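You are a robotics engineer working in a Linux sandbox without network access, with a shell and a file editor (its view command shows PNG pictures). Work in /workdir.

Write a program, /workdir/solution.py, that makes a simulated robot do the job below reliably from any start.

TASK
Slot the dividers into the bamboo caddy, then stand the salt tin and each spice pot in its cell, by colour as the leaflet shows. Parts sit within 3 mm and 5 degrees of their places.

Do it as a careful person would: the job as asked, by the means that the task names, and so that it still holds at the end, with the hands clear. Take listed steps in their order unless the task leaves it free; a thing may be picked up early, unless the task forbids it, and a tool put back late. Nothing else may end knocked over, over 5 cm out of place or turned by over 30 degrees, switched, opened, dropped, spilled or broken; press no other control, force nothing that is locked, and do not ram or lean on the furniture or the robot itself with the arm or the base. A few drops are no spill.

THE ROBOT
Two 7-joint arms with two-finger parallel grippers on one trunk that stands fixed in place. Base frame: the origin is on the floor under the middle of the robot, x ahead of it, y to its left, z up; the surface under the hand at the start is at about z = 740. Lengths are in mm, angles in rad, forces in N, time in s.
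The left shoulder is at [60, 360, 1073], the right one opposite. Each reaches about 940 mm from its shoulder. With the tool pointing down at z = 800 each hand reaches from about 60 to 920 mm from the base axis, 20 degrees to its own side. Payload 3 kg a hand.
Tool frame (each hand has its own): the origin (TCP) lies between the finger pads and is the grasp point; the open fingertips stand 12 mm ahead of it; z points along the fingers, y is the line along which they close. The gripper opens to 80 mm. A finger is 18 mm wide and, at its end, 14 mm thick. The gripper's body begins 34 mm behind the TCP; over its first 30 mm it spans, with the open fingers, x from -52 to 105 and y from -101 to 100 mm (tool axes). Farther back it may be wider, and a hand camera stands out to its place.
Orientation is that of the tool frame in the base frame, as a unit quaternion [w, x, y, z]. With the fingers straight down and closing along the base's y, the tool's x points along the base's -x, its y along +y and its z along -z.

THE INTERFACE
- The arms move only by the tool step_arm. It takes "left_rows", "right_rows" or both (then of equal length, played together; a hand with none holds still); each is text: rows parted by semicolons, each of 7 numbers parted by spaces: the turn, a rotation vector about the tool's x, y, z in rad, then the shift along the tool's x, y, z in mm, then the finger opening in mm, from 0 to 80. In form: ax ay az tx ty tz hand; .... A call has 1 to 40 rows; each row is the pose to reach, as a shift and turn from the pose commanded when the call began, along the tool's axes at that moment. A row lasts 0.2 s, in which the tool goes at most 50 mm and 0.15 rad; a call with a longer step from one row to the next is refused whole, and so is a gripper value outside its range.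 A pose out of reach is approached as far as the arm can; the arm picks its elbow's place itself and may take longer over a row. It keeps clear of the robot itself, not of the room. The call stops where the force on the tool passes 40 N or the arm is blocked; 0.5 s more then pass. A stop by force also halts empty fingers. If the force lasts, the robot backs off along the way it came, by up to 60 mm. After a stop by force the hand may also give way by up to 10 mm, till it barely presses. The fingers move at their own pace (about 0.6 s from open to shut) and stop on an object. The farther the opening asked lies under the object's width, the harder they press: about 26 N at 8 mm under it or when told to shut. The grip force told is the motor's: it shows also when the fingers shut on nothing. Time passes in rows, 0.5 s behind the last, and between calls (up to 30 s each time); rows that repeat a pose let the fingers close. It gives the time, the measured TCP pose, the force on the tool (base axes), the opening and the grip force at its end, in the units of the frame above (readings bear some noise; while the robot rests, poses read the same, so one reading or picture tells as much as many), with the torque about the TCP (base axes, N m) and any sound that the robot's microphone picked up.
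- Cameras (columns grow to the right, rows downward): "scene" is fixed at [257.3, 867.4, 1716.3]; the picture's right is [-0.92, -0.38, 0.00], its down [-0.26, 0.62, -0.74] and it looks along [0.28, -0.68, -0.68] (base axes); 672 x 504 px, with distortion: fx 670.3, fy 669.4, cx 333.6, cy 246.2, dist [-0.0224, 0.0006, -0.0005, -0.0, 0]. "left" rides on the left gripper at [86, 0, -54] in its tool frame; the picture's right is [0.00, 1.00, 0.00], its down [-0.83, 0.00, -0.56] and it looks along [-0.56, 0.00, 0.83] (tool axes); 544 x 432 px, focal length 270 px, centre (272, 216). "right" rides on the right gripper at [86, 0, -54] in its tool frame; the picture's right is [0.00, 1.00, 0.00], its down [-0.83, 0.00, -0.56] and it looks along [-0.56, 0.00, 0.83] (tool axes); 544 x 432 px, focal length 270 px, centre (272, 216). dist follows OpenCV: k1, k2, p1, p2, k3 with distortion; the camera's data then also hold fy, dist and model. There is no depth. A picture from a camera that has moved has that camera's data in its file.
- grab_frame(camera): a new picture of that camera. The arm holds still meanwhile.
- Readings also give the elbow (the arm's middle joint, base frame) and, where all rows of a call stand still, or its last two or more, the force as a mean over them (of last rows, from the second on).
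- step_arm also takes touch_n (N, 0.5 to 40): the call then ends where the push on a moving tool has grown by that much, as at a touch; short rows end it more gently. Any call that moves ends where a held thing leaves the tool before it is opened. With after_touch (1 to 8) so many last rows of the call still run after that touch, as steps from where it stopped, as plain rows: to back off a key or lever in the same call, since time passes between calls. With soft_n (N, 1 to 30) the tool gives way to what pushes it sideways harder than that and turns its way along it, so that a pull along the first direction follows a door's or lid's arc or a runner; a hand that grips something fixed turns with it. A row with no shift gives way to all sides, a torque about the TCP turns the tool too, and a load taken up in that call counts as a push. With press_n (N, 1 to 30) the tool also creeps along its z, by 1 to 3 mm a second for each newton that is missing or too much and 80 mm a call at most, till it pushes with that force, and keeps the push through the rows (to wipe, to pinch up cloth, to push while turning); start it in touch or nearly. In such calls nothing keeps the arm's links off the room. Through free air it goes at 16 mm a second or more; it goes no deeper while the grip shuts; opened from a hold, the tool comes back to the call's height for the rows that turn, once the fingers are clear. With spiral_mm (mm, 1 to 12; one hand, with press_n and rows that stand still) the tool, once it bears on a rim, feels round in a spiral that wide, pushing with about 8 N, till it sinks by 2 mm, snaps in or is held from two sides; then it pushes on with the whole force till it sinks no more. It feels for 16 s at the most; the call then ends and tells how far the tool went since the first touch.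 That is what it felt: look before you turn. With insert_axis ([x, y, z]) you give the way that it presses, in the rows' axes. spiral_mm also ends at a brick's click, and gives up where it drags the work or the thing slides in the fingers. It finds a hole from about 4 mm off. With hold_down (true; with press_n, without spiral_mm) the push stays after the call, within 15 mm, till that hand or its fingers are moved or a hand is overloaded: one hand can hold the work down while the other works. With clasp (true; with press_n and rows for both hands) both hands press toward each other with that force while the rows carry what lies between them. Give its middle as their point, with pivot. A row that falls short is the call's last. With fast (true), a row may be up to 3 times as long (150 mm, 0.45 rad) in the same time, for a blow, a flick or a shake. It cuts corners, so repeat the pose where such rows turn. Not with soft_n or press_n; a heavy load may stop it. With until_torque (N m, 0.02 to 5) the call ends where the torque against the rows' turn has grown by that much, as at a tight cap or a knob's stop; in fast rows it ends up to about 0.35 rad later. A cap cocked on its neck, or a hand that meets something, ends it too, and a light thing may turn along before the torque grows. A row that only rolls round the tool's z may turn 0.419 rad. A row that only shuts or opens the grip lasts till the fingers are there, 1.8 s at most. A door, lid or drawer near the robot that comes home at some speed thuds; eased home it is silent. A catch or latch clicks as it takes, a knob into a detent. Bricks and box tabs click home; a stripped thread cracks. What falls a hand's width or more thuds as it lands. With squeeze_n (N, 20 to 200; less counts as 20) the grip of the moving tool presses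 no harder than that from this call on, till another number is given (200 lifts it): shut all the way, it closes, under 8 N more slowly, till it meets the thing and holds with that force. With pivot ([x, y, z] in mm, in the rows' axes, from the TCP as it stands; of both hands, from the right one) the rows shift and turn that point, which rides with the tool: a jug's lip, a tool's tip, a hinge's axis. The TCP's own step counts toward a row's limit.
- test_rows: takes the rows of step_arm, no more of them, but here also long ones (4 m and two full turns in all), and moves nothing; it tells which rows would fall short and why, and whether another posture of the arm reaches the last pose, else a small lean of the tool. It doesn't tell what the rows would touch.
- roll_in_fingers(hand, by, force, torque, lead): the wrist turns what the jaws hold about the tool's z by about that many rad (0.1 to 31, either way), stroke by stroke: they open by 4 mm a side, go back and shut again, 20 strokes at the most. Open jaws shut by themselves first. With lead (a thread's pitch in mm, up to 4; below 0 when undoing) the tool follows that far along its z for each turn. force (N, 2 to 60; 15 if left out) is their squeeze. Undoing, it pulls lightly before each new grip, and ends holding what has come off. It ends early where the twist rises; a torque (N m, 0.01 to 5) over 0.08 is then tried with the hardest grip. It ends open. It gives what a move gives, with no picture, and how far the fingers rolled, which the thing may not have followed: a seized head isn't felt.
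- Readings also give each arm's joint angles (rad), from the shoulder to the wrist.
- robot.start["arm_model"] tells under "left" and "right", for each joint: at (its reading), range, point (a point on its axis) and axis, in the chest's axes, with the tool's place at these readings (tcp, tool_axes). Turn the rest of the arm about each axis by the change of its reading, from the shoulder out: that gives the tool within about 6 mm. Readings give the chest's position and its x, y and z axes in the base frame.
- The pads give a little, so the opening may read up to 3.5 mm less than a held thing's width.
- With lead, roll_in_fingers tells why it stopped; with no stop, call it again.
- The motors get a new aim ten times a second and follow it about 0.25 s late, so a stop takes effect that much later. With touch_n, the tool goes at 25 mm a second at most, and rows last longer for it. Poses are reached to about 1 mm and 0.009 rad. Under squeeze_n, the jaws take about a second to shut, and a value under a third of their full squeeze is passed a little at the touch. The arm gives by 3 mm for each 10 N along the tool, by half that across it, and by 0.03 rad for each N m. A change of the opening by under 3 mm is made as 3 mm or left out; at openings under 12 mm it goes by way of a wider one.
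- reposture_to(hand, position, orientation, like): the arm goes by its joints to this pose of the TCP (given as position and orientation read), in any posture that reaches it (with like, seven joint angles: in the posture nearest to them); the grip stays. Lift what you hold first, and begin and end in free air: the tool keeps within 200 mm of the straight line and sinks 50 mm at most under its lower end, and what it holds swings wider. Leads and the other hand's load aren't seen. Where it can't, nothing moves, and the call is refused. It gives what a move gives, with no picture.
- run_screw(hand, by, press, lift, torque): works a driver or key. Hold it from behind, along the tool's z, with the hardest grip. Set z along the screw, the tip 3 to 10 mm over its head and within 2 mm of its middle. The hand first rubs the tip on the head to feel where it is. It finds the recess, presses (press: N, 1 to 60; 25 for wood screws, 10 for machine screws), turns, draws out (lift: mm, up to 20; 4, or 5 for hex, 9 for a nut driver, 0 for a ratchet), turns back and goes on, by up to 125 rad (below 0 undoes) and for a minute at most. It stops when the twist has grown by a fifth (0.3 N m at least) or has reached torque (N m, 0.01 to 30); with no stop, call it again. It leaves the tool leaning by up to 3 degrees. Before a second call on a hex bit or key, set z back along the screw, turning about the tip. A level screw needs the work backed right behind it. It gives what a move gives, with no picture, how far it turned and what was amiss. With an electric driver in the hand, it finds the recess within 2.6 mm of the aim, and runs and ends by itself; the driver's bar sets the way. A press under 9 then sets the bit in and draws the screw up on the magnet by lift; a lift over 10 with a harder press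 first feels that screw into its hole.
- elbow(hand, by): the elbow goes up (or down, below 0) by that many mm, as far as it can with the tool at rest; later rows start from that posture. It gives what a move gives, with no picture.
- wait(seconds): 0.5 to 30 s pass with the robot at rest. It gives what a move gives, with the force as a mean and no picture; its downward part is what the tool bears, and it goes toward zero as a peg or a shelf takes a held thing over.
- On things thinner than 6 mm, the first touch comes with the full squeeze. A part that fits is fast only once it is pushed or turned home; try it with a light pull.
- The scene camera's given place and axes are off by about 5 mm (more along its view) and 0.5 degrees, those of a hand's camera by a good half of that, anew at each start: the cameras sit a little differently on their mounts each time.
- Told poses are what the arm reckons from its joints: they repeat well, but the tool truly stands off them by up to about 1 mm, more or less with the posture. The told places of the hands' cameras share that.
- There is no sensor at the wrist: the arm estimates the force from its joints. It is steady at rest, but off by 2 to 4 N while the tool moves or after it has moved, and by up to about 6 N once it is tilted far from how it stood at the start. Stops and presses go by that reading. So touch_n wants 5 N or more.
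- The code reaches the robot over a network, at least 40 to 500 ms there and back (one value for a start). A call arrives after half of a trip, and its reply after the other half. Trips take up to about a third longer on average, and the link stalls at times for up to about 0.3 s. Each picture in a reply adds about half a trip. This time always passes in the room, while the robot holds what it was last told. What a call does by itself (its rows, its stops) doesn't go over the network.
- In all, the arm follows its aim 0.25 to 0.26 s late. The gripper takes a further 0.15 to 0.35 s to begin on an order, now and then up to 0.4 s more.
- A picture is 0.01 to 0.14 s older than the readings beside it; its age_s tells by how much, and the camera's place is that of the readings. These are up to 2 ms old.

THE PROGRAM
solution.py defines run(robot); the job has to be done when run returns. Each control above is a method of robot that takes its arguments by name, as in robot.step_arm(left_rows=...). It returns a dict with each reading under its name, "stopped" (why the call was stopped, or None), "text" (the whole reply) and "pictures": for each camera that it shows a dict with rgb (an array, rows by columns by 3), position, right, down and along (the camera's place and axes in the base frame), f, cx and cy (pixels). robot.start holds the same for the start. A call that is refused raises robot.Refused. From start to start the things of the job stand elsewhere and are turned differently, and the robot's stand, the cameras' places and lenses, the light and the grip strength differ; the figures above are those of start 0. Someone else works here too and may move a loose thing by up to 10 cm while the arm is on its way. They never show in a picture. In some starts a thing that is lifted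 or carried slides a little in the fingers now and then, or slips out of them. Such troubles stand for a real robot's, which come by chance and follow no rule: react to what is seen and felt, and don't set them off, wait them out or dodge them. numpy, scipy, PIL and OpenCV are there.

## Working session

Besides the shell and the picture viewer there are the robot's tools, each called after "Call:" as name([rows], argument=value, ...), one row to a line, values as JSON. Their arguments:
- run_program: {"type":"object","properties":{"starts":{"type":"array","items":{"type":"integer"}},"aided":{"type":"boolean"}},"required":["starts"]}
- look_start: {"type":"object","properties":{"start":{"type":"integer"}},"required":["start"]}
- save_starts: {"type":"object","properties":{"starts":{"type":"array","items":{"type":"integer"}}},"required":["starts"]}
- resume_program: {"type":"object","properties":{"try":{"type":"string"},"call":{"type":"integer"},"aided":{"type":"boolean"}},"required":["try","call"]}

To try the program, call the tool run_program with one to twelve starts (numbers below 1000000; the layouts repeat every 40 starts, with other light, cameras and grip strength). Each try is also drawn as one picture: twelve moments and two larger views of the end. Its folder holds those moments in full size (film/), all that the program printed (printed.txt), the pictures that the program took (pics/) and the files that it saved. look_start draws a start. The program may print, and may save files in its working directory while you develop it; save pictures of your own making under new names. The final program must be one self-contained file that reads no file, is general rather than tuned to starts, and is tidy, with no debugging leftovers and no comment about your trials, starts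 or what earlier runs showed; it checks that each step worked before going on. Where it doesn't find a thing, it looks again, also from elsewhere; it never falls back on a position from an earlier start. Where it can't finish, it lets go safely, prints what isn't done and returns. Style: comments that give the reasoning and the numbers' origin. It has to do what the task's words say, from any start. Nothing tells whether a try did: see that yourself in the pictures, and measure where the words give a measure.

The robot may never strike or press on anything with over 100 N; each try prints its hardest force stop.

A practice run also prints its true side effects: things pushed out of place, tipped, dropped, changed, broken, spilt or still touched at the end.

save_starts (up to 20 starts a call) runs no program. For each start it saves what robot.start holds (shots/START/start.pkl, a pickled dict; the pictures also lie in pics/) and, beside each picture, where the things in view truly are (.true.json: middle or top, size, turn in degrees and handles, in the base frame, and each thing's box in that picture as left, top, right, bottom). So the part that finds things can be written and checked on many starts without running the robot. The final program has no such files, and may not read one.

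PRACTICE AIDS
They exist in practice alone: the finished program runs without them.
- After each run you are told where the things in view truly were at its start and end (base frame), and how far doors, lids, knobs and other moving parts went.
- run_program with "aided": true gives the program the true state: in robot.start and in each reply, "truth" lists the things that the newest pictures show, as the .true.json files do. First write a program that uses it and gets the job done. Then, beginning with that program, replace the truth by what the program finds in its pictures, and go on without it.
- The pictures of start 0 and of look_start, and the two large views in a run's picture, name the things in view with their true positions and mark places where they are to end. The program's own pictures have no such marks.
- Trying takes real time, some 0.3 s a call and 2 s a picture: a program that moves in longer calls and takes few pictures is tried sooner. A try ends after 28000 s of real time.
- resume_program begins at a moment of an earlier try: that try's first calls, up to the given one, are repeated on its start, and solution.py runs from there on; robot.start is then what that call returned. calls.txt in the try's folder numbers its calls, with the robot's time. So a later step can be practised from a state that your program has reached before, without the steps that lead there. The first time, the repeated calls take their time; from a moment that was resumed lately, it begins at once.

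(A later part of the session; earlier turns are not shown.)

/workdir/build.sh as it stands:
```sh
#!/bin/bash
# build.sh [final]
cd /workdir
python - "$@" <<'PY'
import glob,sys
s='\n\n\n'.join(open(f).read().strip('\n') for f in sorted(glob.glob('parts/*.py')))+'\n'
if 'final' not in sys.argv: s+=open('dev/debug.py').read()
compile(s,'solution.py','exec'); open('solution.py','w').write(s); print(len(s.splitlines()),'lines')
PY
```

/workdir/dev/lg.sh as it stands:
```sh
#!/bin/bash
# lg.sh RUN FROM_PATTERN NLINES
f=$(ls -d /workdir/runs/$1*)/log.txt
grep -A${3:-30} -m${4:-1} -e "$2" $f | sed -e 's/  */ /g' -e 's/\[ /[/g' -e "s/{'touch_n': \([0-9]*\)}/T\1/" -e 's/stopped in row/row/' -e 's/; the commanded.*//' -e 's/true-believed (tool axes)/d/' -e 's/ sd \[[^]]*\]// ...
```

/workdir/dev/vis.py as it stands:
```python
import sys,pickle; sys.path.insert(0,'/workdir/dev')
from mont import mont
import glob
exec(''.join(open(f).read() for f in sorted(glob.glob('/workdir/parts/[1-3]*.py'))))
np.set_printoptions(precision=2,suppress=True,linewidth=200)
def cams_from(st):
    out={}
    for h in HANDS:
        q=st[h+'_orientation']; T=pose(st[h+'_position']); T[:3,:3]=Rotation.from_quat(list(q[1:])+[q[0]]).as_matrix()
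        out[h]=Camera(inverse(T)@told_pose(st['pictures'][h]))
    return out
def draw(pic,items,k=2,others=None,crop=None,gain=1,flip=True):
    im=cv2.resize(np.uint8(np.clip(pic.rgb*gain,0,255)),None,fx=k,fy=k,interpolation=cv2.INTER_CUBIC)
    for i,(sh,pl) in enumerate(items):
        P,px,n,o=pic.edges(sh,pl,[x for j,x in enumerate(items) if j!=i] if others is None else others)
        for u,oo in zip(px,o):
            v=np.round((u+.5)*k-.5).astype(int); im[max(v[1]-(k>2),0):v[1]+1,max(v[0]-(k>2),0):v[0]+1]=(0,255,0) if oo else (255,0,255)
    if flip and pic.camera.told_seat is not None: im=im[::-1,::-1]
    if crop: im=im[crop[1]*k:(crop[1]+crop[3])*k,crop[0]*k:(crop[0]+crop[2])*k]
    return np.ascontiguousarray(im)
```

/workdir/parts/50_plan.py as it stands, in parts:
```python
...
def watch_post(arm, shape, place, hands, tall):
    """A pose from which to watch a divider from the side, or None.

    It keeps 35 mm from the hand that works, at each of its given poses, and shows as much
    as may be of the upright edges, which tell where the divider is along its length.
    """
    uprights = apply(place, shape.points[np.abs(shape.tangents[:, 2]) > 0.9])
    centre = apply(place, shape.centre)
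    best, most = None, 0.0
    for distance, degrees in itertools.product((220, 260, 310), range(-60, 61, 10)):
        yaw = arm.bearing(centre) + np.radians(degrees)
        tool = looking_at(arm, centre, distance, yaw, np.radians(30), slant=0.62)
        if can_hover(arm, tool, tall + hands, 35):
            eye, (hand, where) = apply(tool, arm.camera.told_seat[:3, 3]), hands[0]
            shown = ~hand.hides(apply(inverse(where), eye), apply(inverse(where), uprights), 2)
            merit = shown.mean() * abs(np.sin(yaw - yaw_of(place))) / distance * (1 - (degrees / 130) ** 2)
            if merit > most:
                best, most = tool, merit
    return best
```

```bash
        """Settle which long wall is the front: it has a groove in the middle, which shows dark."""
        def brightness(xs, side):
            points = apply(self.caddy.place, box(xs, (59 * side,), (RIM,)))
            return np.mean([sample(picture.hsv, picture.project(points)[0])[:, 2] for picture in pictures])

        front, back = (brightness((-1.5, 0, 1.5), side) / brightness((-14, -11, 11, 14), side) for side in (-1, 1))
        if abs(front - back) < 0.15:          # the groove is about half as bright as the rim
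            raise Trouble("the caddy's front cannot be told from its back")
        if back < front:
            self.caddy.place = self.caddy.place @ HALF_TURN

    def free_spots(self, part):
        """Places on the bare table between the arms where a part may stay for a while."""
        cells = sorted(itertools.product(range(420, 700, 35), range(-140, 141, 35)), key=lambda xy: np.hypot(xy[0] - 540, xy[1]))
        for x, y in cells:
            if all(other.kind.hull.gap(apply(inverse(other.place), [(x, y, TABLE_Z + 20)]))[0] > part.kind.shape.radius + 15
                   for other in self.known([part])):
                yield on_table(x, y)
E
cat > parts/60_job.py <<'E'
# ----------------------------------------------------------------------------
# The job
# ----------------------------------------------------------------------------

ATTEMPTS = 8         # for each part
PLAY = 0.5           # between a divider's end and the bottom of its groove
LEAD = 6.0           # how much sooner one end of a divider goes in than the other
# Spreads of a held part's pose, in its own frame: between the pads it can slide and turn, but
# hardly shift sideways. A divider is seen in its plane by one camera and across it by the other.
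IN_FINGERS = (6, 0.3, 6, 0.005, 0.1, 0.005)
IN_PLANE = (8, 1e-3, 8, 1e-5, 0.15, 1e-5)
ACROSS = (1e-3, 0.5, 1e-3, 1e-5, 1e-5, 0.004)


class Job:
    def __init__(self, robot):
        self.arms = [Arm(robot, hand) for hand in HANDS]
        self.active = self.arms[0]
        self.bench = Bench()
        self.caddy = self.bench.caddy
        self.surveyed = False
        self.leeway = 45.0       # how far the caddy may still be drawn; 50 would be out of place

    # -- getting about --

    def other(self, arm):
        return self.arms[arm is self.arms[0]]

    def tall(self):
        leaflet = self.bench.leaflet
        return [] if leaflet.place is None else [(LEAFLET.hull, leaflet.place)]

    def go(self, arm, goal):
        other = self.other(arm)
        arm.move(*route(arm, goal, self.tall() + body_of(other, other.tool)))

    def park(self, arm):
        home = hand_pose((350, 430 * arm.side, 1060))
        if apart(arm.tool, home)[0] > 10:
            self.go(arm, home)

    def take_turn(self, arm):
        self.park(self.other(arm))
        self.active = arm

    def rise(self, arm):
        """Go straight up, slowly enough to draw a part out from between others."""
        arm.move(lifted(arm, arm.aim), step=15)

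    # -- looking --

    def look(self, arm):
        """Take a picture, and see how a pot or the tin sits in the fingers."""
        if arm.load and abs(arm.width - arm.load.kind.width) > 4:
            raise Trouble(f"the {arm.load.name} has slipped from the fingers")
        picture = arm.look()
        if arm.load:
            if arm.load.kind not in DIVIDERS:
                self.measure_load(arm, picture, IN_FINGERS, 6)
            picture.blockers.append((arm.load.kind.shape, arm.tool @ arm.held))
        return picture

    def measure_load(self, arm, picture, spread, doubt):
        guess = arm.tool @ arm.held
        found = self.bench.measure(arm.load, [picture], doubt, guess, spread, guess)
        if found.support > GOOD_SUPPORT:
            arm.held = inverse(arm.tool) @ found.place
        return found.support > GOOD_SUPPORT

    def overview(self, arm):
        pictures = []
        for x in (600, 400):
            self.go(arm, hand_pose((x, 240 * arm.side, 1070)))
            pictures.append(self.look(arm))
        return pictures

    def views(self, arm, point, spins, distance, **options):
        """Pictures of a point with the hand spun by these angles, as far as the arm can take them."""
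        self.take_turn(arm)
        pictures = []
        for spin in spins:
            tool = viewpoint(arm, point, spin, distance, self.tall(), **options)
            if tool is not None:
                self.go(arm, tool)
                pictures.append(self.look(arm))
        return pictures

    def calibrate(self, arm):
        """Find the camera's true seat from three views of the caddy, with the hand spun between them."""
        pictures = self.views(arm, apply(self.caddy.place, (0, 0, RIM)), np.radians((50, -25, -100)) * arm.side, 260)
        if len(pictures) < 2:
            raise Trouble(f"the {arm.hand} camera cannot get a view of the caddy")
        before = arm.camera.error
        found = fit(CADDY.shape, "wood", self.caddy.place, pictures, self.bench.shapes(self.caddy), doubt=10, calibrate=True)
        if found.support < 0.8:       # less would mean that it stood differently in one of the views
            arm.camera.error = before
            raise Trouble("the caddy is not where it was")
        self.caddy.place = found.place
        return pictures

    def survey(self):
        """Find everything from above, then calibrate both hand cameras on the caddy."""
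        bench = self.bench
        for thing in bench.things:
            thing.place = None
        pictures = [picture for arm in self.arms for picture in self.overview(arm)]
        for thing in bench.things:
            if not bench.find(thing, pictures) and thing in (self.caddy, bench.leaflet):
                raise Trouble(f"the {thing.name} has not been found")
        close = [picture for arm in self.arms[::-1] for picture in self.calibrate(arm)]
        bench.face_caddy(close)
        for thing in bench.known([self.caddy]):
            thing.place = bench.measure(thing, pictures).place
        self.surveyed = True

    def face_short(self, part):
        """Settle which end of the short divider has the tab, which shows only from the side."""
        arm = min(self.arms, key=lambda arm: np.linalg.norm(part.place[:3, 3] - arm.shoulder))
        centre = apply(part.place, SHORT.shape.centre)
        across = (yaw_of(part.place) - arm.bearing(centre)) % np.pi - np.pi / 2
        pictures = self.views(arm, centre, [across * 0.8], 190, slant=0.65)
        fits = [self.bench.measure(part, pictures, 7, part.place @ turn) for turn in (np.eye(4), HALF_TURN)] if pictures else []
        found = max(fits, key=lambda found: found.support, default=None)
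        if found is None or found.support < GOOD_SUPPORT:
            raise Trouble("the short divider is not where it was")
        part.place = found.place

    def look_again(self, point):
        """Look round a point, and over the whole table if something is still missing then."""
        held = [arm.load for arm in self.arms]
        pictures = self.views(self.active, point, np.radians((20, -70)) * self.active.side, 330)
        if not pictures or self.bench.take_stock(pictures, held):
            for arm in (self.other(self.active), self.active):
                self.take_turn(arm)
                pictures += self.overview(arm)
            self.bench.take_stock(pictures, held)

    # -- taking hold --

    def grasp(self, thing, arm, tool):
        """Close the fingers on a thing, looking at it from above and again between the fingers.
        Gives its pose in the tool's frame."""
        grip = inverse(thing.place) @ tool
        self.take_turn(arm)
        arm.opening = thing.kind.width + APPROACH
        self.go(arm, lifted(arm, tool))
        self.bench.confirm(thing, self.look(arm))
        tool = thing.place @ grip
        arm.move(at_height(tool, arm.aim[2, 3]))
        if arm.feel_down(tool[2, 3]) > 3:
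            raise Trouble(f"something is in the way of the {thing.name}")
        # From here a divider is seen end on, which tells little of its place along its length.
        self.bench.confirm(thing, self.look(arm), 3, (0.01, 5, 0.01, 1e-4, 1e-4, 0.05) if thing.kind in DIVIDERS else None)
        tool = thing.place @ grip
        if apart(arm.tool, tool)[0] > 1.5:
            arm.move(tool)
        opening = arm.opening
        arm.set_grip(0)
        if abs(arm.width - thing.kind.width) > 4:
            arm.set_grip(opening)
            raise Trouble(f"the grip on the {thing.name} is wrong")
        # The fingers have drawn the thing to their middle; along them it sits as it was seen.
        miss = twist(inverse(arm.tool) @ tool)
        return pose(miss[:3] * (1, 0, 1), miss[3:] * (0, 1, 0)) @ inverse(grip)

    def pick(self, part, arm, tool):
        arm.held, arm.load = self.grasp(part, arm, tool), part
        part.origin, part.place, part.seated = part.place, None, False
        self.rise(arm)

    def let_go(self, arm, margin):
        part = arm.load
        arm.set_grip(part.kind.width + margin)
        arm.load, part.place = None, arm.tool @ arm.held
        self.rise(arm)

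    # -- putting in --

    def tool_for(self, arm, inside):
        """The tool pose that has the load at this pose in the caddy."""
        return self.caddy.place @ inside @ inverse(arm.held)

    def lower(self, arm, inside):
        """Line the load up over a pose in the caddy, then feel down to it."""
        tool = self.tool_for(arm, inside)
        arm.move(at_height(tool, arm.aim[2, 3]))
        if arm.feel_down(tool[2, 3]) > 3:
            raise Trouble(f"the {arm.load.name} has met something over the rim")

    def press_home(self, arm, seat):
        """Sink until the floor bears the load. At 10 N the arm gives 3 mm, so it aims that much deeper."""
        left = arm.feel_down(self.tool_for(arm, seat)[2, 3] - 3, 10, 2) - 3
        if left > 3:
            raise Trouble(f"the {arm.load.name} is stuck {left:.0f} mm over its seat")

    def stand(self, arm, seat):
        """Stand a pot or the tin in its cell, which leaves it 2 or 3 mm a side."""
        over = shifted(seat, (0, 0, RIM - FLOOR + 7))
        self.lower(arm, over)
        self.bench.confirm(self.caddy, self.look(arm), 3)
        arm.move(self.tool_for(arm, over))
        arm.centre(arm.held[:3, 3], apply(self.caddy.place, seat[:3, 3]))
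        self.press_home(arm, seat)

    def side_view(self, arm):
        """The other hand's picture of the work, with its pose corrected to agree with the caddy."""
        picture = self.other(arm).look()
        picture.blockers.append((hand_shape(round(arm.width)), arm.tool))
        picture.blockers += [(arm.load.kind.shape, arm.tool @ arm.held)] if arm.load else []
        found = self.bench.measure(self.caddy, [picture], 3, spread=(2, 2, 2, 0.005, 0.005, 0.005))
        if found.support < GOOD_SUPPORT:
            raise Trouble("the caddy is not where it was")
        picture.told = self.caddy.place @ inverse(found.place) @ picture.told
        del picture.blockers[2:]
        return picture

    def watch(self, arm):
        """Measure a held divider against the caddy, which each picture shows too, so that the
        errors of cameras and arms drop out. Gives its pose in the caddy."""
        own = self.look(arm)
        self.bench.confirm(self.caddy, own, 3)
        side = self.side_view(arm)
        if not any(self.measure_load(arm, side, IN_PLANE, doubt) for doubt in (4, 12, 25)):
            raise Trouble(f"the {arm.load.name} cannot be made out in the fingers")
        del own.blockers[1:]
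        self.measure_load(arm, own, ACROSS, 1)
        return inverse(self.caddy.place) @ arm.tool @ arm.held

    def slot(self, arm, seat):
        """Slot a divider in, one end before the other.

        It has half a millimetre of play, less than the arm's steps in place and turn add up to,
        and an end that catches only swivels it in the fingers, with too little force to be felt.
        So each end is centred by itself, and the other hand's camera sees whether both are in.
        """
        shape, watcher = arm.load.kind.shape, self.other(arm)
        half = shape.size[0] / 2
        tilt = min(LEAD / (2 * half), 0.05)

        def tilted(end, depth, gap):
            """The pose that has this end's lower corner so far under the rim and from its groove's bottom."""
            return seat @ pose((end * (half + PLAY - gap), 0, RIM - FLOOR - depth), (0, -tilt, 0)) @ pose((-end * half, 0, 0))

        def enter(end, gap):
            corner, inside = (end * half, 0, 0), tilted(end, 4, gap)
            arm.centre(apply(arm.held, corner), apply(self.caddy.place @ inside, corner))
            arm.feel_down(self.tool_for(arm, inside)[2, 3], step=2)

        over = tilted(-1, -14, 1.3)
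        hands = [body_of(arm, tool)[0] for tool in (self.tool_for(arm, over), self.tool_for(arm, seat), arm.tool)]
        post = watch_post(watcher, shape, self.caddy.place @ over, hands, self.tall())
        if post is None:
            raise Trouble(f"the {watcher.hand} hand has nowhere to watch from")
        self.go(watcher, post)
        self.lower(arm, over)
        self.watch(arm)
        self.lower(arm, tilted(-1, -3, 1.3))
        self.watch(arm)
        enter(-1, 1.3)
        enter(1, 0.7)       # the first end now all but touches, which leaves this one all the play
        if apply(self.watch(arm), box((-half, half), (0,), (0,)))[:, 2].max() > RIM - 2:
            raise Trouble(f"the {arm.load.name} has caught on the rim")
        arm.move(self.tool_for(arm, shifted(seat, (0, 0, RIM - FLOOR - 10))), step=2, touch_n=10)
        self.press_home(arm, seat)

    def put(self, arm):
        """Put the load into its seat, or down on the table if this grip does not get it there."""
        part, bench = arm.load, self.bench
        self.take_turn(arm)
        tool, _ = best_tool(arm, part.kind, bench.goal_of(part), inverse(arm.held), part.kind.width + RELEASE, bench.obstacles())
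        if tool is None:
            return self.set_down(arm, self.stopovers(part))
        seat = inverse(self.caddy.place) @ tool @ arm.held
        self.go(arm, lifted(arm, tool))
        bench.confirm(self.caddy, self.look(arm))
        (self.slot if part.kind in DIVIDERS else self.stand)(arm, seat)
        self.let_go(arm, RELEASE)
        part.place, part.seated = self.caddy.place @ seat, True
        picture = self.look(arm)
        bench.confirm(self.caddy, picture)
        self.check_seat(part, [self.side_view(arm) if part.kind in DIVIDERS else picture])

    def check_seat(self, part, pictures):
        spread = (1, 0.3, 4, 0.002, 0.05, 0.002) if part.kind in DIVIDERS else (4, 4, 1, 0.01, 0.01, 0.05 if part.kind is TIN else 1e-3)
        found = self.bench.measure(part, pictures, 3, spread=spread)
        miss = twist(inverse(part.place) @ found.place)
        print(part.name, "off by", miss[:3].round(1), np.degrees(miss[3:]).round(1), round(found.support, 2))

    # -- getting round what is out of reach --

    def stopovers(self, part):
        """Poses on the table from which a part can be taken anew: upright, or else, for a pot
        that cannot be stood up as it lies, lying with its cap toward the robot."""
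        spots = list(itertools.islice(self.bench.free_spots(part), 6))
        poses = [spot @ pose(turn=(0, 0, yaw)) for spot in spots for yaw in (0, np.pi / 2)]
        if part.kind is POT:
            poses += [spot @ pose(turn=(0, 0, yaw)) @ rest_pose(POT, "lying") for spot in spots for yaw in (-1.57, -0.8, -2.3)]
        return poses

    def set_down(self, arm, places):
        part = arm.load
        tools = (best_tool(arm, part.kind, place, inverse(arm.held), part.kind.width + APPROACH, self.bench.obstacles())[0] for place in places)
        tool = next((tool for tool in tools if tool is not None), None)
        if tool is None:
            raise Trouble(f"there is no room to put the {part.name} down")
        self.go(arm, lifted(arm, tool))
        self.look(arm)
        if arm.feel_down(tool[2, 3] + 12) > 3 or arm.feel_down(tool[2, 3] - 3, step=1.5) > 8:
            raise Trouble(f"something is under the {part.name}")
        self.let_go(arm, APPROACH)

    def draw_caddy(self, part):
        """Draw the caddy nearer by its front wall, just so far that a hand reaches this part's seat."""
        bench, caddy = self.bench, self.caddy
        loose = bench.obstacles(caddy, *(other for other in bench.parts if other.seated))[:-1]
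        for distance, angle in itertools.product(np.arange(20, self.leeway + 1, 8), (0, 0.4, -0.4, 0.8, -0.8)):
            shift = -distance * np.array([np.cos(angle), np.sin(angle), 0])
            drawn, goal = shifted(caddy.place, shift), shifted(bench.goal_of(part), shift)
            if (clearance([(CADDY.hull, drawn)], loose) > 8
                    and plan_carry(self.arms, part.kind, goal, goal, [(CADDY.hull, drawn)] + self.tall())):
                break
        else:
            raise Trouble(f"neither hand reaches the seat of the {part.name}")
        plan = plan_carry(self.arms, CADDY, caddy.place, caddy.place, bench.obstacles(caddy))
        if plan is None:
            raise Trouble("neither hand can take hold of the caddy")
        arm = plan[0]
        held = self.grasp(caddy, *plan)
        self.leeway -= distance
        arm.follow(arm.line(arm.aim, shifted(arm.aim, shift), 4), touch_n=15)
        arm.set_grip(CADDY.width + RELEASE)
        bench.set_place(caddy, arm.tool @ held)
        self.rise(arm)
        bench.confirm(caddy, self.look(arm))

    def advance(self, part):
        """Take a part one step on: into its seat if that can be done, else to where it can."""
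        bench, kind = self.bench, part.kind
        if self.active.load is part:
            return self.put(self.active)
        if part.place is None:
            raise Trouble(f"the {part.name} has not been found")
        if kind is SHORT:
            self.face_short(part)
        goal, obstacles = bench.goal_of(part), bench.obstacles(part)
        plan = plan_carry(self.arms, kind, part.place, goal, obstacles)
        if plan is None and plan_carry(self.arms, kind, goal, goal, obstacles) is None:
            return self.draw_caddy(part)
        for stopover in self.stopovers(part) if plan is None else ():
            plan = plan or plan_carry(self.arms, kind, part.place, stopover, obstacles)
        if plan is None:
            raise Trouble(f"neither hand can take the {part.name}")
        self.pick(part, *plan)

    # -- the whole --

    def recover(self):
        """Get clear of the work, and find out how things stand now."""
        arm = self.active
        point = at_height(arm.tool, TABLE_Z + 20)[:3, 3]
        if arm.load and abs(arm.width - arm.load.kind.width) > 4:
            arm.load = None
        self.rise(arm)
        if arm.load is None:
            arm.opening = 80.0
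        elif self.bench.measure(self.caddy, [self.look(arm)]).support > 0.8:
            return
        if self.surveyed:
            self.look_again(point)

    def persist(self, done, step):
        """Repeat a step until done, recovering after each trouble. Gives whether it got there."""
        troubled = False
        for _ in range(ATTEMPTS):
            try:
                if troubled:
                    self.recover()
                for _ in range(6):
                    if done():
                        return True
                    step()
            except Trouble as trouble:
                print(f"Trying again: {trouble}.")
                troubled = True
        return done()

    def work(self):
        if self.persist(lambda: self.surveyed, self.survey):
            for part in self.bench.parts[:LAST]:
                if not self.persist(lambda: part.seated, lambda: self.advance(part)):
                    break
        if self.active.load:
            self.set_down(self.active, [self.active.load.origin])
        for arm in self.arms:
            self.park(arm)
        print("not done:", [part.name for part in self.bench.parts[:LAST] if not part.seated])


LAST = 4


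def run(robot):
    job = Job(robot)
    try:
        job.work()
    except Trouble as trouble:
        print("Not done:", trouble)
E
python - <<'E'
f='/workdir/dev/debug.py'; s=open(f).read()
s=s.replace("for t in job.things}","for t in job.bench.things}").replace(" sd {r.spread[:3]}","")
s=s.replace('''"shapes", "obstacles", "tall", "set_place", "find", "confirm", "look", "go", "park", "take_turn", "goal_of", "measure", "check_load", "free_spots", "views"''',
 '''"other", "tall", "look", "go", "park", "take_turn", "views", "rise", "measure_load", "tool_for", "side_view", "stopovers", "persist", "lower", "check_seat", "advance", "work"''')
s=s.replace('''            return inner(self, *a, **k)
        except Trouble as e:
            _log("TROUBLE in", name, ":", e)
            raise''','''            r = inner(self, *a, **k)
            if name == "watch":
                h = a[0].load.kind.shape.size[0] / 2
                _log("   ENDS", apply(inverse(a[0].load.seat) @ r, [(-h, 0, 0), (h, 0, 0)]).ravel() - (0, 0, 40, 0, 0, 40))
            return r
        finally:
            pass''')
s=s.replace('''rep[h + "_position"], "w"''','''rep[h + "_position"], "w"''')
open(f,'w').write(s)
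f='/workdir/dev/t5.py'; s=open(f).read()
s=s.replace("c,arm,tool=plan_carry(arms,k,tr[n],goal,k.width+24,obs)","arm,tool=plan_carry(arms,k,tr[n],goal,obs+[(TABLE,np.eye(4))]) or (None,None); c=0")
s=s.replace('''out.append(f"{n[:4]} {arm.hand[0]}{180-np.degrees(lean_of(tool)):.0f}/{c:.0f}")''','''out.append(f"{n[:2]} {arm.hand[0]}{180-np.degrees(lean_of(tool)):.0f}")
            if k in DIVIDERS:
                w=arms[arm is arms[0]]; hands=[(hand_shape(6),shifted(put,(0,0,z))) for z in (57,0,116)]
                post=watch_post(w,k.shape,shifted(goal,(0,0,57)),hands,[obs[1]])
                if post is None: out.append('NOPOST')
                else:
                    d=goal[:3,3]-apply(post,w.camera.told_seat[:3,3]); out.append(f"({np.hypot(*d[:2]):.0f},{np.degrees(np.arctan2(d[1],d[0])-yaw_of(goal))%180:.0f})")''')
open(f,'w').write(s)
E
./build.sh && python dev/t5.py 0 1 8 17 32 38
```

```text
1560 lines
0 1.2s lo l0 (282,102) cr l0 (282,66) cr l0 (282,38) sh l0 (282,63) se l0 pe l0 ju r0 pa r0 tu r0 or r0 cu r0
1 0.9s lo l0 (282,87) cr l0 (282,63) cr l0 (282,61) sh l0 (282,56) se r0 pe l0 ju l0 pa l0 tu r10 or r10 cu l0
8 1.1s lo l0 (282,102) cr l0 (282,65) cr l0 (282,88) sh l10 (282,63) se l0 pe l0 ju l10 pa l20 tu l30 or r20 cu l0
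17 1.2s lo l0 (282,98) cr l0 (282,81) cr l0 (282,85) sh l0 (282,79) se l0 pe l20 ju l10 pa l30 tu l30 or r20 cu l0
32 1.4s lo l10 (282,83) cr l0 (282,86) cr l20 NOPOST sh l10 (282,74) sea  XXXX pe l30 ju r20 pa r30 tu r20 or r10 cu r0
38 0.9s lo l0 (282,104) cr l0 (282,87) cr l0 (282,81) sh l10 (282,65) se l0 pe l10 ju l10 papr XXXX tu r30 oreg XXXX cu l0
```

```bash
cd /workdir && sed -i 's/itertools.product((220, 260, 310), range/itertools.product((250, 280, 310, 350, 400), range/' parts/50_plan.py && ./build.sh && python dev/t5.py | grep -e NOPOST -e XXX -e "(3[0-9][0-9]," -e "^[0-3] " | cut -c1-150
```

```text
1560 lines
0 1.6s lo l0 (282,102) cr l0 (255,56) cr l0 (364,78) sh l0 (282,63) se l0 pe l0 ju r0 pa r0 tu r0 or r0 cu r0
1 1.0s lo l0 (282,87) cr l0 (282,63) cr l0 (282,61) sh l0 (282,56) se r0 pe l0 ju l0 pa l0 tu r10 or r10 cu l0
2 1.1s lo l0 (282,95) cr l0 (255,59) cr l0 (282,61) sh l10 (282,66) se l0 pe l0 ju l0 pa l0 tu r0 or r0 cu r0
3 0.8s lo l0 (282,86) cr l0 (282,80) cr l20 (282,92) sh l10 (282,58) se l0 pe l0 ju l0 pa l0 tu r0 or r0 cu r0
5 0.8s lo l10 (255,116) cr l0 (319,70) cr l10 (282,82) sh l0 (282,77) se l30 pe l20 ju r10 pa r20 tu r10 or r0 cu r0
11 0.9s lo l10 (255,116) cr l0 (282,89) cr r10 (319,107) sh l10 (282,76) se r10 pe r20 ju r0 pa r10 tu r10 or r10 cu r0
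12 0.8s lo l0 (282,86) cr l0 (282,80) cr l0 (319,72) sh l0 (282,77) se l10 pe l20 ju r0 pa l10 tu r0 or r10 cu r0
13 0.9s lo l10 (255,124) cr l0 (364,77) cr r0 (364,96) sh l0 (282,74) se l20 pe l20 ju r10 pa r10 tu r0 or r0 cu r0
15 0.8s lo l10 (319,102) cr l0 (319,75) cr l10 (282,88) sh l10 (282,73) sea  XXXX pe l20 ju r20 pa l20 tu r20 or r10 cu r0
17 0.8s lo l0 (282,98) cr l0 (282,81) cr l0 (319,75) sh l0 (282,79) se l0 pe l20 ju l10 pa l30 tu l30 or r20 cu l0
19 0.7s lo l0 (282,82) cr l0 (255,56) cr l0 (364,77) sh l10 (282,63) se l0 pe l0 ju r0 pa r10 tu r0 or r0 cu r0
20 0.8s lo l10 (282,96) cr l0 (282,80) cr l10 (319,72) sh l0 (282,77) se l20 pe l20 ju r20 pa r20 tu r20 or r10 cu r0
21 0.9s lo l10 (255,114) cr l0 (364,78) cr l20 (319,70) sh l10 (282,75) se l20 pe l20 ju l40 pa r30 tu r20 or r10 cu r10
22 0.8s lo l0 (319,81) cr l0 (282,64) cr l0 (282,97) sh l0 (282,82) se l0 pe l10 ju r0 pa r20 tu r0 or r0 cu l0
23 0.9s lo l0 (319,103) cr l0 (255,56) cr l0 (319,70) sh l10 (282,65) se l0 pe l0 ju r0 pa r20 tu r10 or r0 cu l0
25 0.7s lo l0 (282,82) cr l0 (319,75) cr l0 (282,78) sh l0 (282,73) se r0 pe l10 ju r0 pa r0 tu r10 or r0 cu r0
26 0.8s lo l0 (282,78) cr l0 (319,71) cr l0 (319,75) sh l10 (282,100) se l10 pe l20 ju r20 pa l0 tu r30 or r10 cu l0
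27 0.7s lo l0 (319,103) cr l0 (319,70) cr l0 (255,56) sh l0 (282,72) se r0 pe r0 ju l0 pa r0 tu r0 or r10 cu l0
29 1.0s lo l0 (228,125) cr l0 (282,88) cr l0 (319,72) sh l10 (282,56) se l10 pe l20 ju l20 pa l30 tu r30 or r20 cu l0
30 0.9s lo l0 (319,95) cr l0 (282,98) cr l0 (364,83) sh l0 (282,77) sea  XXXX pe l20 ju r10 pa l10 tu r40 or r20 cu l0
32 1.1s lo l10 (282,83) cr l0 (364,76) cr l20 (319,79) sh l10 (282,74) sea  XXXX pe l30 ju r20 pa r30 tu r20 or r10 cu r0
33 0.9s lo l0 (319,96) cr l0 (282,79) cr l10 (282,92) sh l10 (282,57) se l0 pe l10 ju r10 pa l20 tu r10 or r0 cu l0
34 1.0s lo l0 (282,82) cr r0 (319,110) cr r0 (282,83) sh l0 (282,73) se r0 pe l20 ju r0 pa r0 tu r0 or r0 cu r0
35 0.9s lo l0 (319,85) cr l0 (282,98) cr l0 (319,71) sh l0 (282,76) se l10 pe l0 ju r10 pa r30 tu r20 or r20 cu r0
37 1.1s lo l0 (319,96) cr l0 (282,60) cr l0 (319,71) sh l0 (282,77) se l0 pe l10 ju r0 pa r0 tu r0 or r0 cu r0
38 1.0s lo l0 (282,104) cr l0 (282,87) cr l0 (282,81) sh l10 (282,65) se l0 pe l10 ju l10 papr XXXX tu r30 oreg XXXX cu l0
```

Call:
run_program(starts=[1,2,3,5,8,32], aided=true)

```text
start 1: the program ran to its end; ended at 301 s after 161 calls; force stops 0; side effects: none; picture: runs/011_start1/film.png
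truly, at the start (base frame, mm): bamboo caddy middle [680.0, 121.0, 763.0], turned 101.0 degrees; long divider middle [639.0, 437.0, 768.0], turned -14.0 degrees; cross divider middle [579.0, 406.0, 768.0], turned -14.0 degrees; cross divider middle [569.0, 362.0, 768.0], turned -14.0 degrees; short divider middle [703.0, 352.0, 768.0], turned -14.0 degrees; paprika pot middle [631.0, -161.0, 783.0], turned -94.0 degrees; turmeric pot middle [777.0, -83.0, 783.0], turned -118.0 degrees; oregano pot middle [760.0, -177.0, 783.0], turned -173.0 degrees; cumin pot middle [468.0, 2.0, 783.0], turned -166.0 degrees; pepper pot middle [601.0, -58.0, 783.0], turned -91.0 degrees; juniper pot middle [537.0, -159.0, 783.0], turned -163.0 degrees; sea salt tin middle [475.0, 149.0, 781.0], turned -133.0 degrees; pulp strainer middle [595.0, -330.0, 755.0], turned -90.0 degrees; divider holder middle [628.0, 393.0, 749.0], turned -104.0 degrees
truly, at the end (base frame, mm): bamboo caddy middle [680.0, 121.0, 763.0], turned 102.0 degrees; long divider middle [679.0, 121.0, 766.0], turned -78.0 degrees; cross divider middle [668.0, 180.0, 766.0], turned 12.0 degrees; cross divider middle [691.0, 63.0, 766.0], turned 12.0 degrees; short divider middle [707.0, 127.0, 766.0], turned -169.0 degrees; paprika pot middle [631.0, -161.0, 783.0], turned -94.0 degrees; turmeric pot middle [777.0, -83.0, 783.0], turned -118.0 degrees; oregano pot middle [760.0, -177.0, 783.0], turned -173.0 degrees; cumin pot middle [468.0, 2.0, 783.0], turned -166.0 degrees; pepper pot middle [601.0, -58.0, 783.0], turned -91.0 degrees; juniper pot middle [537.0, -159.0, 783.0], turned -163.0 degrees; sea salt tin middle [475.0, 149.0, 781.0], turned -133.0 degrees; drip dish middle [555.0, -475.0,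 749.0], turned -90.0 degrees; pulp strainer middle [595.0, -330.0, 755.0], turned -90.0 degrees; divider holder middle [628.0, 393.0, 749.0], turned -104.0 degrees; drive spindle middle [585.0, -675.0, 766.0], turned -90.0 degrees
Trying again: the long divider has met something over the rim.
not done: []
[161 calls, 59 pictures, robot 301.1 s, real 671 s]

start 2: the program ran to its end; ended at 262 s after 154 calls; force stops 0; side effects: none; picture: runs/011_start2/film.png
truly, at the start (base frame, mm): bamboo caddy middle [655.0, 88.0, 763.0], turned -88.0 degrees; long divider middle [634.0, 359.0, 768.0], turned -7.0 degrees; cross divider middle [579.0, 320.0, 768.0], turned -7.0 degrees; cross divider middle [573.0, 276.0, 768.0], turned -7.0 degrees; short divider middle [708.0, 282.0, 768.0], turned -7.0 degrees; paprika pot middle [499.0, -209.0, 783.0], turned 162.0 degrees; turmeric pot middle [735.0, -146.0, 783.0], turned -78.0 degrees; oregano pot middle [750.0, -309.0, 783.0], turned 73.0 degrees; cumin pot middle [501.0, -44.0, 783.0], turned -177.0 degrees; pepper pot middle [663.0, -133.0, 783.0], turned -86.0 degrees; juniper pot middle [574.0, -135.0, 783.0], turned -100.0 degrees; sea salt tin middle [495.0, 42.0, 781.0], turned 180.0 degrees; pulp strainer middle [595.0, -380.0, 755.0], turned -90.0 degrees; divider holder middle [628.0, 314.0, 749.0], turned -97.0 degrees; drip dish middle [555.0, -525.0, 749.0], turned -90.0 degrees; spouted juice bowl middle [716.0, -471.0, 762.0], turned -102.0 degrees
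truly, at the end (base frame, mm): bamboo caddy middle [655.0, 87.0, 763.0], turned -88.0 degrees; long divider middle [655.0, 87.0, 766.0], turned -88.0 degrees; cross divider middle [658.0, 27.0, 766.0], turned 2.0 degrees; cross divider middle [653.0, 147.0, 766.0], turned 3.0 degrees; short divider middle [626.0, 85.0, 766.0], turned 2.0 degrees; paprika pot middle [499.0, -209.0, 783.0], turned 162.0 degrees; turmeric pot middle [735.0, -146.0, 783.0], turned -78.0 degrees; oregano pot middle [750.0, -309.0, 783.0], turned 73.0 degrees; cumin pot middle [501.0, -44.0, 783.0], turned -177.0 degrees; pepper pot middle [663.0, -133.0, 783.0], turned -86.0 degrees; juniper pot middle [574.0, -135.0, 783.0], turned -100.0 degrees; sea salt tin middle [495.0, 42.0, 781.0], turned 180.0 degrees; drip dish middle [555.0, -525.0, 749.0], turned -90.0 degrees; pulp strainer middle [595.0, -380.0, 755.0], turned -90.0 degrees; divider holder middle [628.0, 314.0, 749.0], turned -97.0 degrees
not done: []
[154 calls, 55 pictures, robot 261.5 s, real 591 s]

start 3: the program ran to its end; ended at 314 s after 212 calls; force stops 0; side effects: none; picture: runs/011_start3/film.png
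truly, at the start (base frame, mm): bamboo caddy middle [664.0, 116.0, 763.0], turned -88.0 degrees; long divider middle [626.0, 397.0, 768.0], turned -4.0 degrees; cross divider middle [573.0, 356.0, 768.0], turned -4.0 degrees; cross divider middle [570.0, 311.0, 768.0], turned -4.0 degrees; short divider middle [705.0, 324.0, 768.0], turned -4.0 degrees; paprika pot middle [610.0, -186.0, 783.0], turned -66.0 degrees; turmeric pot middle [744.0, -122.0, 783.0], turned 2.0 degrees; oregano pot middle [799.0, -219.0, 783.0], turned 20.0 degrees; cumin pot middle [536.0, 1.0, 783.0], turned -103.0 degrees; pepper pot middle [627.0, -98.0, 783.0], turned -129.0 degrees; juniper pot middle [384.0, -2.0, 783.0], turned -106.0 degrees; sea salt tin middle [537.0, 171.0, 781.0], turned -108.0 degrees; divider holder middle [623.0, 352.0, 749.0], turned -94.0 degrees; pulp strainer middle [595.0, -330.0, 755.0], turned -90.0 degrees; spouted juice bowl middle [716.0, -421.0, 762.0], turned -102.0 degrees; leaflet middle [892.0, 154.0, 873.0], turned -92.0 degrees
truly, at the end (base frame, mm): bamboo caddy middle [664.0, 116.0, 763.0], turned -88.0 degrees; long divider middle [629.0, 397.0, 768.0], turned -4.0 degrees; cross divider middle [573.0, 356.0, 768.0], turned -4.0 degrees; cross divider middle [570.0, 311.0, 768.0], turned -4.0 degrees; short divider middle [705.0, 324.0, 768.0], turned -4.0 degrees; paprika pot middle [610.0, -186.0, 783.0], turned -66.0 degrees; turmeric pot middle [744.0, -122.0, 783.0], turned 2.0 degrees; oregano pot middle [799.0, -219.0, 783.0], turned 20.0 degrees; cumin pot middle [536.0, 1.0, 783.0], turned -103.0 degrees; pepper pot middle [627.0, -98.0, 783.0], turned -129.0 degrees; juniper pot middle [384.0, -2.0, 783.0], turned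 -106.0 degrees; sea salt tin middle [537.0, 171.0, 781.0], turned -108.0 degrees; drip dish middle [555.0, -475.0, 749.0], turned -90.0 degrees; pulp strainer middle [595.0, -330.0, 755.0], turned -90.0 degrees; divider holder middle [623.0, 352.0, 749.0], turned -94.0 degrees
Trying again: the long divider has caught on the rim.
Trying again: the long divider has caught on the rim.
Trying again: the long divider has caught on the rim.
Trying again: the long divider has caught on the rim.
Trying again: the long divider has caught on the rim.
Trying again: the long divider has caught on the rim.
Trying again: the long divider has caught on the rim.
Trying again: the long divider has caught on the rim.
not done: ['long divider', 'left cross divider', 'right cross divider', 'short divider']
[212 calls, 76 pictures, robot 314.3 s, real 808 s]

start 5: the program ran to its end; ended at 299 s after 174 calls; force stops 0; side effects: none; picture: runs/011_start5/film.png
truly, at the start (base frame, mm): bamboo caddy middle [781.0, 8.0, 763.0], turned -89.0 degrees; long divider middle [708.0, 287.0, 768.0], turned 14.0 degrees; cross divider middle [670.0, 232.0, 768.0], turned 14.0 degrees; cross divider middle [681.0, 188.0, 768.0], turned 14.0 degrees; short divider middle [805.0, 242.0, 768.0], turned 14.0 degrees; paprika pot middle [646.0, -283.0, 783.0], turned 140.0 degrees; turmeric pot middle [786.0, -183.0, 783.0], turned -105.0 degrees; oregano pot middle [773.0, -324.0, 783.0], turned 49.0 degrees; cumin pot middle [638.0, -68.0, 783.0], turned 52.0 degrees; pepper pot middle [685.0, -195.0, 783.0], turned -67.0 degrees; juniper pot middle [475.0, -47.0, 783.0], turned -83.0 degrees; sea salt tin middle [475.0, 49.0, 781.0], turned 22.0 degrees; divider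 holder middle [719.0, 244.0, 749.0], turned -76.0 degrees; pulp strainer middle [645.0, -430.0, 755.0], turned -90.0 degrees
truly, at the end (base frame, mm): bamboo caddy middle [778.0, 7.0, 763.0], turned -88.0 degrees; long divider middle [778.0, 7.0, 766.0], turned 92.0 degrees; cross divider middle [776.0, 67.0, 766.0], turned 2.0 degrees; cross divider middle [780.0, -53.0, 766.0], turned -179.0 degrees; short divider middle [749.0, 6.0, 766.0], turned 2.0 degrees; paprika pot middle [646.0, -283.0, 783.0], turned 140.0 degrees; turmeric pot middle [786.0, -183.0, 783.0], turned -105.0 degrees; oregano pot middle [773.0, -324.0, 783.0], turned 49.0 degrees; cumin pot middle [638.0, -68.0, 783.0], turned 52.0 degrees; pepper pot middle [685.0, -195.0, 783.0], turned -67.0 degrees; juniper pot middle [475.0, -47.0, 783.0], turned -83.0 degrees; sea salt tin middle [475.0, 49.0, 781.0], turned 22.0 degrees; pulp strainer middle [645.0, -430.0, 755.0], turned -90.0 degrees; drip dish middle [605.0, -575.0, 749.0], turned -90.0 degrees
Trying again: the left cross divider has caught on the rim.
not done: []
[174 calls, 63 pictures, robot 299.2 s, real 685 s]

start 8: the program ran to its end; ended at 233 s after 98 calls; force stops 0; side effects: none; picture: runs/011_start8/film.png
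truly, at the start (base frame, mm): bamboo caddy middle [757.0, 177.0, 763.0], turned -84.0 degrees; long divider middle [674.0, 480.0, 768.0], turned -29.0 degrees; cross divider middle [609.0, 465.0, 768.0], turned -29.0 degrees; cross divider middle [587.0, 426.0, 768.0], turned -29.0 degrees; short divider middle [714.0, 381.0, 768.0], turned -29.0 degrees; paprika pot middle [742.0, -114.0, 783.0], turned -102.0 degrees; turmeric pot middle [819.0, -43.0, 783.0], turned -101.0 degrees; oregano pot middle [837.0, -181.0, 783.0], turned 144.0 degrees; cumin pot middle [623.0, 175.0, 783.0], turned 155.0 degrees; pepper pot middle [658.0, -39.0, 783.0], turned -91.0 degrees; juniper pot middle [570.0, -118.0, 783.0], turned -147.0 degrees; sea salt tin middle [463.0, 232.0, 781.0], turned -18.0 degrees; divider holder middle [652.0, 441.0, 749.0], turned -119.0 degrees; pulp strainer middle [645.0, -280.0, 755.0], turned -90.0 degrees; drip dish middle [605.0, -425.0, 749.0], turned -90.0 degrees; spouted juice bowl middle [766.0, -371.0, 762.0], turned -102.0 degrees
truly, at the end (base frame, mm): bamboo caddy middle [757.0, 177.0, 763.0], turned -84.0 degrees; long divider middle [675.0, 480.0, 768.0], turned -29.0 degrees; cross divider middle [609.0, 465.0, 768.0], turned -29.0 degrees; cross divider middle [587.0, 426.0, 768.0], turned -29.0 degrees; short divider middle [715.0, 381.0, 768.0], turned -29.0 degrees; paprika pot middle [742.0, -114.0, 783.0], turned -102.0 degrees; turmeric pot middle [819.0, -43.0, 783.0], turned -101.0 degrees; oregano pot middle [837.0, -181.0, 783.0], turned 144.0 degrees; cumin pot middle [623.0, 175.0, 783.0], turned 155.0 degrees; pepper pot middle [658.0, -39.0, 783.0], turned -91.0 degrees; juniper pot middle [570.0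, -118.0, 783.0], turned -147.0 degrees; sea salt tin middle [463.0, 232.0, 781.0], turned -18.0 degrees; drip dish middle [605.0, -425.0, 749.0], turned -90.0 degrees; divider holder middle [652.0, 441.0, 749.0], turned -119.0 degrees
Trying again: the long divider has met something over the rim.
Trying again: the long divider has met something over the rim.
Trying again: the long divider has met something over the rim.
Trying again: the long divider has met something over the rim.
Trying again: the long divider has met something over the rim.
Trying again: the long divider has met something over the rim.
Trying again: the long divider has met something over the rim.
Trying again: the long divider has met something over the rim.
not done: ['long divider', 'left cross divider', 'right cross divider', 'short divider']
[98 calls, 28 pictures, robot 232.7 s, real 561 s]

start 32: the program ran to its end; ended at 230 s after 98 calls; force stops 0; side effects: none; picture: runs/011_start32/film.png
truly, at the start (base frame, mm): bamboo caddy middle [811.0, 19.0, 763.0], turned -86.0 degrees; long divider middle [767.0, 321.0, 768.0], turned -2.0 degrees; cross divider middle [716.0, 277.0, 768.0], turned -2.0 degrees; cross divider middle [715.0, 232.0, 768.0], turned -2.0 degrees; short divider middle [849.0, 251.0, 768.0], turned -2.0 degrees; paprika pot middle [628.0, -317.0, 783.0], turned 5.0 degrees; turmeric pot middle [840.0, -170.0, 783.0], turned -20.0 degrees; oregano pot middle [816.0, -359.0, 783.0], turned -79.0 degrees; cumin pot middle [539.0, 19.0, 783.0], turned 156.0 degrees; pepper pot middle [730.0, -201.0, 783.0], turned -88.0 degrees; juniper pot middle [611.0, -183.0, 783.0], turned -178.0 degrees; sea salt tin middle [606.0, 113.0,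 781.0], turned -165.0 degrees; divider holder middle [766.0, 276.0, 749.0], turned -92.0 degrees; pulp strainer middle [695.0, -430.0, 755.0], turned -90.0 degrees; drip dish middle [655.0, -575.0, 749.0], turned -90.0 degrees
truly, at the end (base frame, mm): bamboo caddy middle [811.0, 19.0, 763.0], turned -86.0 degrees; long divider middle [768.0, 321.0, 768.0], turned -1.0 degrees; cross divider middle [716.0, 277.0, 768.0], turned -2.0 degrees; cross divider middle [715.0, 232.0, 768.0], turned -2.0 degrees; short divider middle [849.0, 252.0, 768.0], turned -2.0 degrees; paprika pot middle [628.0, -317.0, 783.0], turned 5.0 degrees; turmeric pot middle [840.0, -170.0, 783.0], turned -20.0 degrees; oregano pot middle [816.0, -359.0, 783.0], turned -79.0 degrees; cumin pot middle [539.0, 19.0, 783.0], turned 156.0 degrees; pepper pot middle [730.0, -201.0, 783.0], turned -88.0 degrees; juniper pot middle [611.0, -183.0, 783.0], turned -178.0 degrees; sea salt tin middle [606.0, 113.0, 781.0], turned -165.0 degrees
Trying again: the long divider has met something over the rim.
Trying again: the long divider has met something over the rim.
Trying again: the long divider has met something over the rim.
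Trying again: the long divider has met something over the rim.
Trying again: the long divider has met something over the rim.
Trying again: the long divider has met something over the rim.
Trying again: the long divider has met something over the rim.
Trying again: the long divider has met something over the rim.
not done: ['long divider', 'left cross divider', 'right cross divider', 'short divider']
[98 calls, 28 pictures, robot 229.5 s, real 547 s]
```

```bash
cd /workdir; W=190 dev/lg.sh 011_start8 '^SLOT' 12; echo; W=190 dev/lg.sh 011_start3 '^SLOT' 42 | sed -e 's/ w 6.[0-9]//' -e 's/ err .*//'
```

```text
SLOT left 
 #32 t79.9 r n17 last[-0.08 -0.519 -0.3 -236 553 110 80] [585.6, 123.2, 949.4] w 80.0 F [-2.1, -1.4, 1.3] 
 #33 t81.2 l n2 last[0 0.025 -0 0.251 -0.439 -0.002 0] [758.8, 163.1, 892.4] w 6.0 F [-1.5, 0.5, -0.1] 
 #34 t85.7 l n12 last[0 -0 -0 -1.25 -0.181 58.3 0] {'touch_n': 7.0} [759.1, 162.9, 843.6] w 6.0 F [-0.7, -0.5, 0.0] left hand out of reach, approached as far as the arm can=row 11 (row 11: t
PRINT Trying again: the long divider has met something over the rim.
RECOVER
 #35 t87.5 l n5 last[0 0 -0 1.17 0.059 -51.6 0] [758.9, 163.6, 895.1] w 6.0 F [-0.1, 0.8, -0.9] 
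 #36 PIC 13 left held long divider: d [0.76 -0.01 -0.09] tilt 1
 fit caddy wood pics[13] S0.95 n317 moved [-0.06 0.04 0.34] [0. 0.02 -0.03] err [1.2 -0.11 1.35] dyaw -0.2 
PUT left
 #37 t92.4 r n17 last[0.08 0.519 0.3 284 -456 -291 80] [349.2, -429.7, 1059.4] w 80.0 F [0.0, -0.7, -2.1] 
 #38 t93.6 l n2 last[-0.002 -0.026 0 -0.319 0.44 2.65 0] [759.2, 162.9, 892.4] w 6.0 F [-0.9, -0.6, -0.1] 
 #39 PIC 14 left held long divider: d [0.89 -0.54 -0.4 ] tilt 0

/workdir/runs/011_start32/log.txt:SLOT left 
/workdir/runs/011_start32/log.txt- #32 t80.3 r n15 last[0.015 -0.523 0.055 -281 460 111 80] [631.4, 29.7, 948.1] w 79.9 F [1.3, 0.1, 1.0] 
/workdir/runs/011_start32/log.txt- #33 t81.7 l n2 last[0 -0.025 -0.001 -0.048 0.069 0.008 0] [808.3, 64.2, 893.9] F [-1.1, -0.6, -0.3] 
/workdir/runs/011_start32/log.txt- #34 t84.9 l n13 last[0 0 0 11.7 -0.078 59.6 0] {'touch_n': 7.0} [808.2, 64.5, 843.7] F [-1.0, 1.0, 0.2] left hand out of reach, approached as far as 
/workdir/runs/011_start32/log.txt-PRINT Trying again: the long divider has met something over the rim.
/workdir/runs/011_start32/log.txt-RECOVER
/workdir/runs/011_start32/log.txt- #35 t86.7 l n5 last[0 0 0 -9.74 0.063 -50.3 0] [808.7, 64.4, 894.9] F [0.1, 0.4, -1.4] 
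/workdir/runs/011_start32/log.txt- #36 PIC 13 left held long divider: d [-0.44 -0.06 -0.77] tilt 1
/workdir/runs/011_start32/log.txt- fit caddy wood pics[13] S0.96 n382 moved [0.18 -0.19 0.08] [-0.02 0.02 -0.04]
/workdir/runs/011_start32/log.txt-PUT left
/workdir/runs/011_start32/log.txt- #37 t91.6 r n15 last[-0.015 0.523 -0.055 165 -475 -224 80] [349.4, -430.5, 1059.6] w 79.9 F [2.4, 1.2, 0.8] 
/workdir/runs/011_start32/log.txt- #38 t92.8 l n2 last[-0 0.022 -0.002 0.013 0.558 1.27 0] [809.3, 64.5, 893.9] F [-0.1, 1.2, -0.4] 
/workdir/runs/011_start32/log.txt- #39 PIC 14 left held long divider: d [0. 0.47 -0.51] tilt 0
/workdir/runs/011_start32/log.txt- fit caddy wood pics[14] S0.74 n328 moved [6.13 -0.24 0.15] [-0.01 -0. -0.03]
/workdir/runs/011_start32/log.txt- fit caddy None pics[14] S0.95 n385 moved [0.02 -0.24 0.13] [-0.01 0.02 -0.04]
/workdir/runs/011_start32/log.txt-SLOT left 
/workdir/runs/011_start32/log.txt- #40 t97.8 r n15 last[0.015 -0.523 0.055 -281 460 111 80] [631.2, 30.0, 948.8] w 79.9 F [1.7, -0.4, -0.6] 
/workdir/runs/011_start32/log.txt- #41 t99.0 l n2 last[0 -0.025 0.001 -0.145 -0.271 0.024 0] [808.9, 63.7, 893.8] F [-1.1, -0.9, -0.4] 
/workdir/runs/011_start32/log.txt- #42 t102.2 l n13 last[-0 0 -0 11.7 -0.068 59.4 0] {'touch_n': 7.0} [809.0, 64.7, 842.2] F [-0.8, -0.1, 1.1] left hand out of reach, approached as far
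/workdir/runs/011_start32/log.txt-PRINT Trying again: the long divider has met something over the rim.
/workdir/runs/011_start32/log.txt-RECOVER
/workdir/runs/011_start32/log.txt- #43 t104.0 l n5 last[0 0 0 -10.3 -0.045 -52 0] [808.9, 64.3, 894.8] F [-1.1, -0.6, 0.0] 
/workdir/runs/011_start32/log.txt- #44 PIC 15 left held long divider: d [-0.48 0.48 -0.47] tilt 1
/workdir/runs/011_start32/log.txt- fit caddy wood pics[15] S0.75 n297 moved [6.59 0.12 0.13] [0. -0. 0.]
/workdir/runs/011_start32/log.txt- fit caddy None pics[15] S0.96 n381 moved [-0.04 0.11 0.11] [-0.01 -0. 0. ]
/workdir/runs/011_start32/log.txt-PUT left
/workdir/runs/011_start32/log.txt- #45 t108.8 r n15 last[-0.015 0.523 -0.055 165 -475 -224 80] [349.4, -429.2, 1059.9] w 79.9 F [2.2, -0.4, 0.3] 
/workdir/runs/011_start32/log.txt- #46 t110.0 l n2 last[-0.001 0.027 0.004 -0.111 -0.46 1.56 0] [808.8, 64.1, 893.4] F [-0.1, -0.1, -0.1] 
/workdir/runs/011_start32/log.txt- #47 PIC 16 left held long divider: d [-0.4 0.11 -0.14] tilt 0
/workdir/runs/011_start32/log.txt- fit caddy wood pics[16] S0.96 n389 moved [-0.04 0.08 -0.03] [-0.02 0.02 -0.02]
/workdir/runs/011_start32/log.txt-SLOT left 
/workdir/runs/011_start32/log.txt- #48 t115.0 r n15 last[0.015 -0.523 0.055 -281 460 111 80] [631.4, 29.9, 948.0] w 79.9 F [1.0, 0.6, 3.0] 
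/workdir/runs/011_start32/log.txt- #49 t116.2 l n2 last[0 -0.025 0 -0.102 0.061 0.017 0] [808.4, 63.7, 893.3] F [-0.1, 0.6, -0.9] 
/workdir/runs/011_start32/log.txt- #50 t119.4 l n13 last[-0 0 -0 11.5 -0.046 58.9 0] {'touch_n': 7.0} [808.4, 63.2, 842.9] F [-0.4, -0.6, -0.1] left hand out of reach, approached as fa
/workdir/runs/011_start32/log.txt-PRINT Trying again: the long divider has met something over the rim.
/workdir/runs/011_start32/log.txt-RECOVER
/workdir/runs/011_start32/log.txt- #51 t121.2 l n5 last[-0 -0 -0 -9.8 0.167 -51 0] [808.4, 63.7, 894.6] F [0.1, -0.4, -0.8] 
/workdir/runs/011_start32/log.txt- #52 PIC 17 left held long divider: d [-0.02 0.36 -0.03] tilt 1
/workdir/runs/011_start32/log.txt- fit caddy wood pics[17] S0.96 n381 moved [-0.07 -0.12 0.12] [-0.02 -0.02 0.01]
/workdir/runs/011_start32/log.txt-PUT left
/workdir/runs/011_start32/log.txt- #53 t125.9 r n15 last[-0.015 0.523 -0.055 165 -475 -224 80] [349.8, -429.5, 1059.7] w 79.9 F [1.6, -0.6, 1.6] 
/workdir/runs/011_start32/log.txt- #54 t127.1 l n2 last[0.001 0.022 -0.007 1.25 0.326 0.821 0] [808.6, 65.2, 893.8] F [-0.6, 0.2, -0.9] 
/workdir/runs/011_start32/log.txt- #55 PIC 18 left held long divider: d [-0.71 0.82 -0.69] tilt 0grep: /workdir/runs/011_start3: Is a directory
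```

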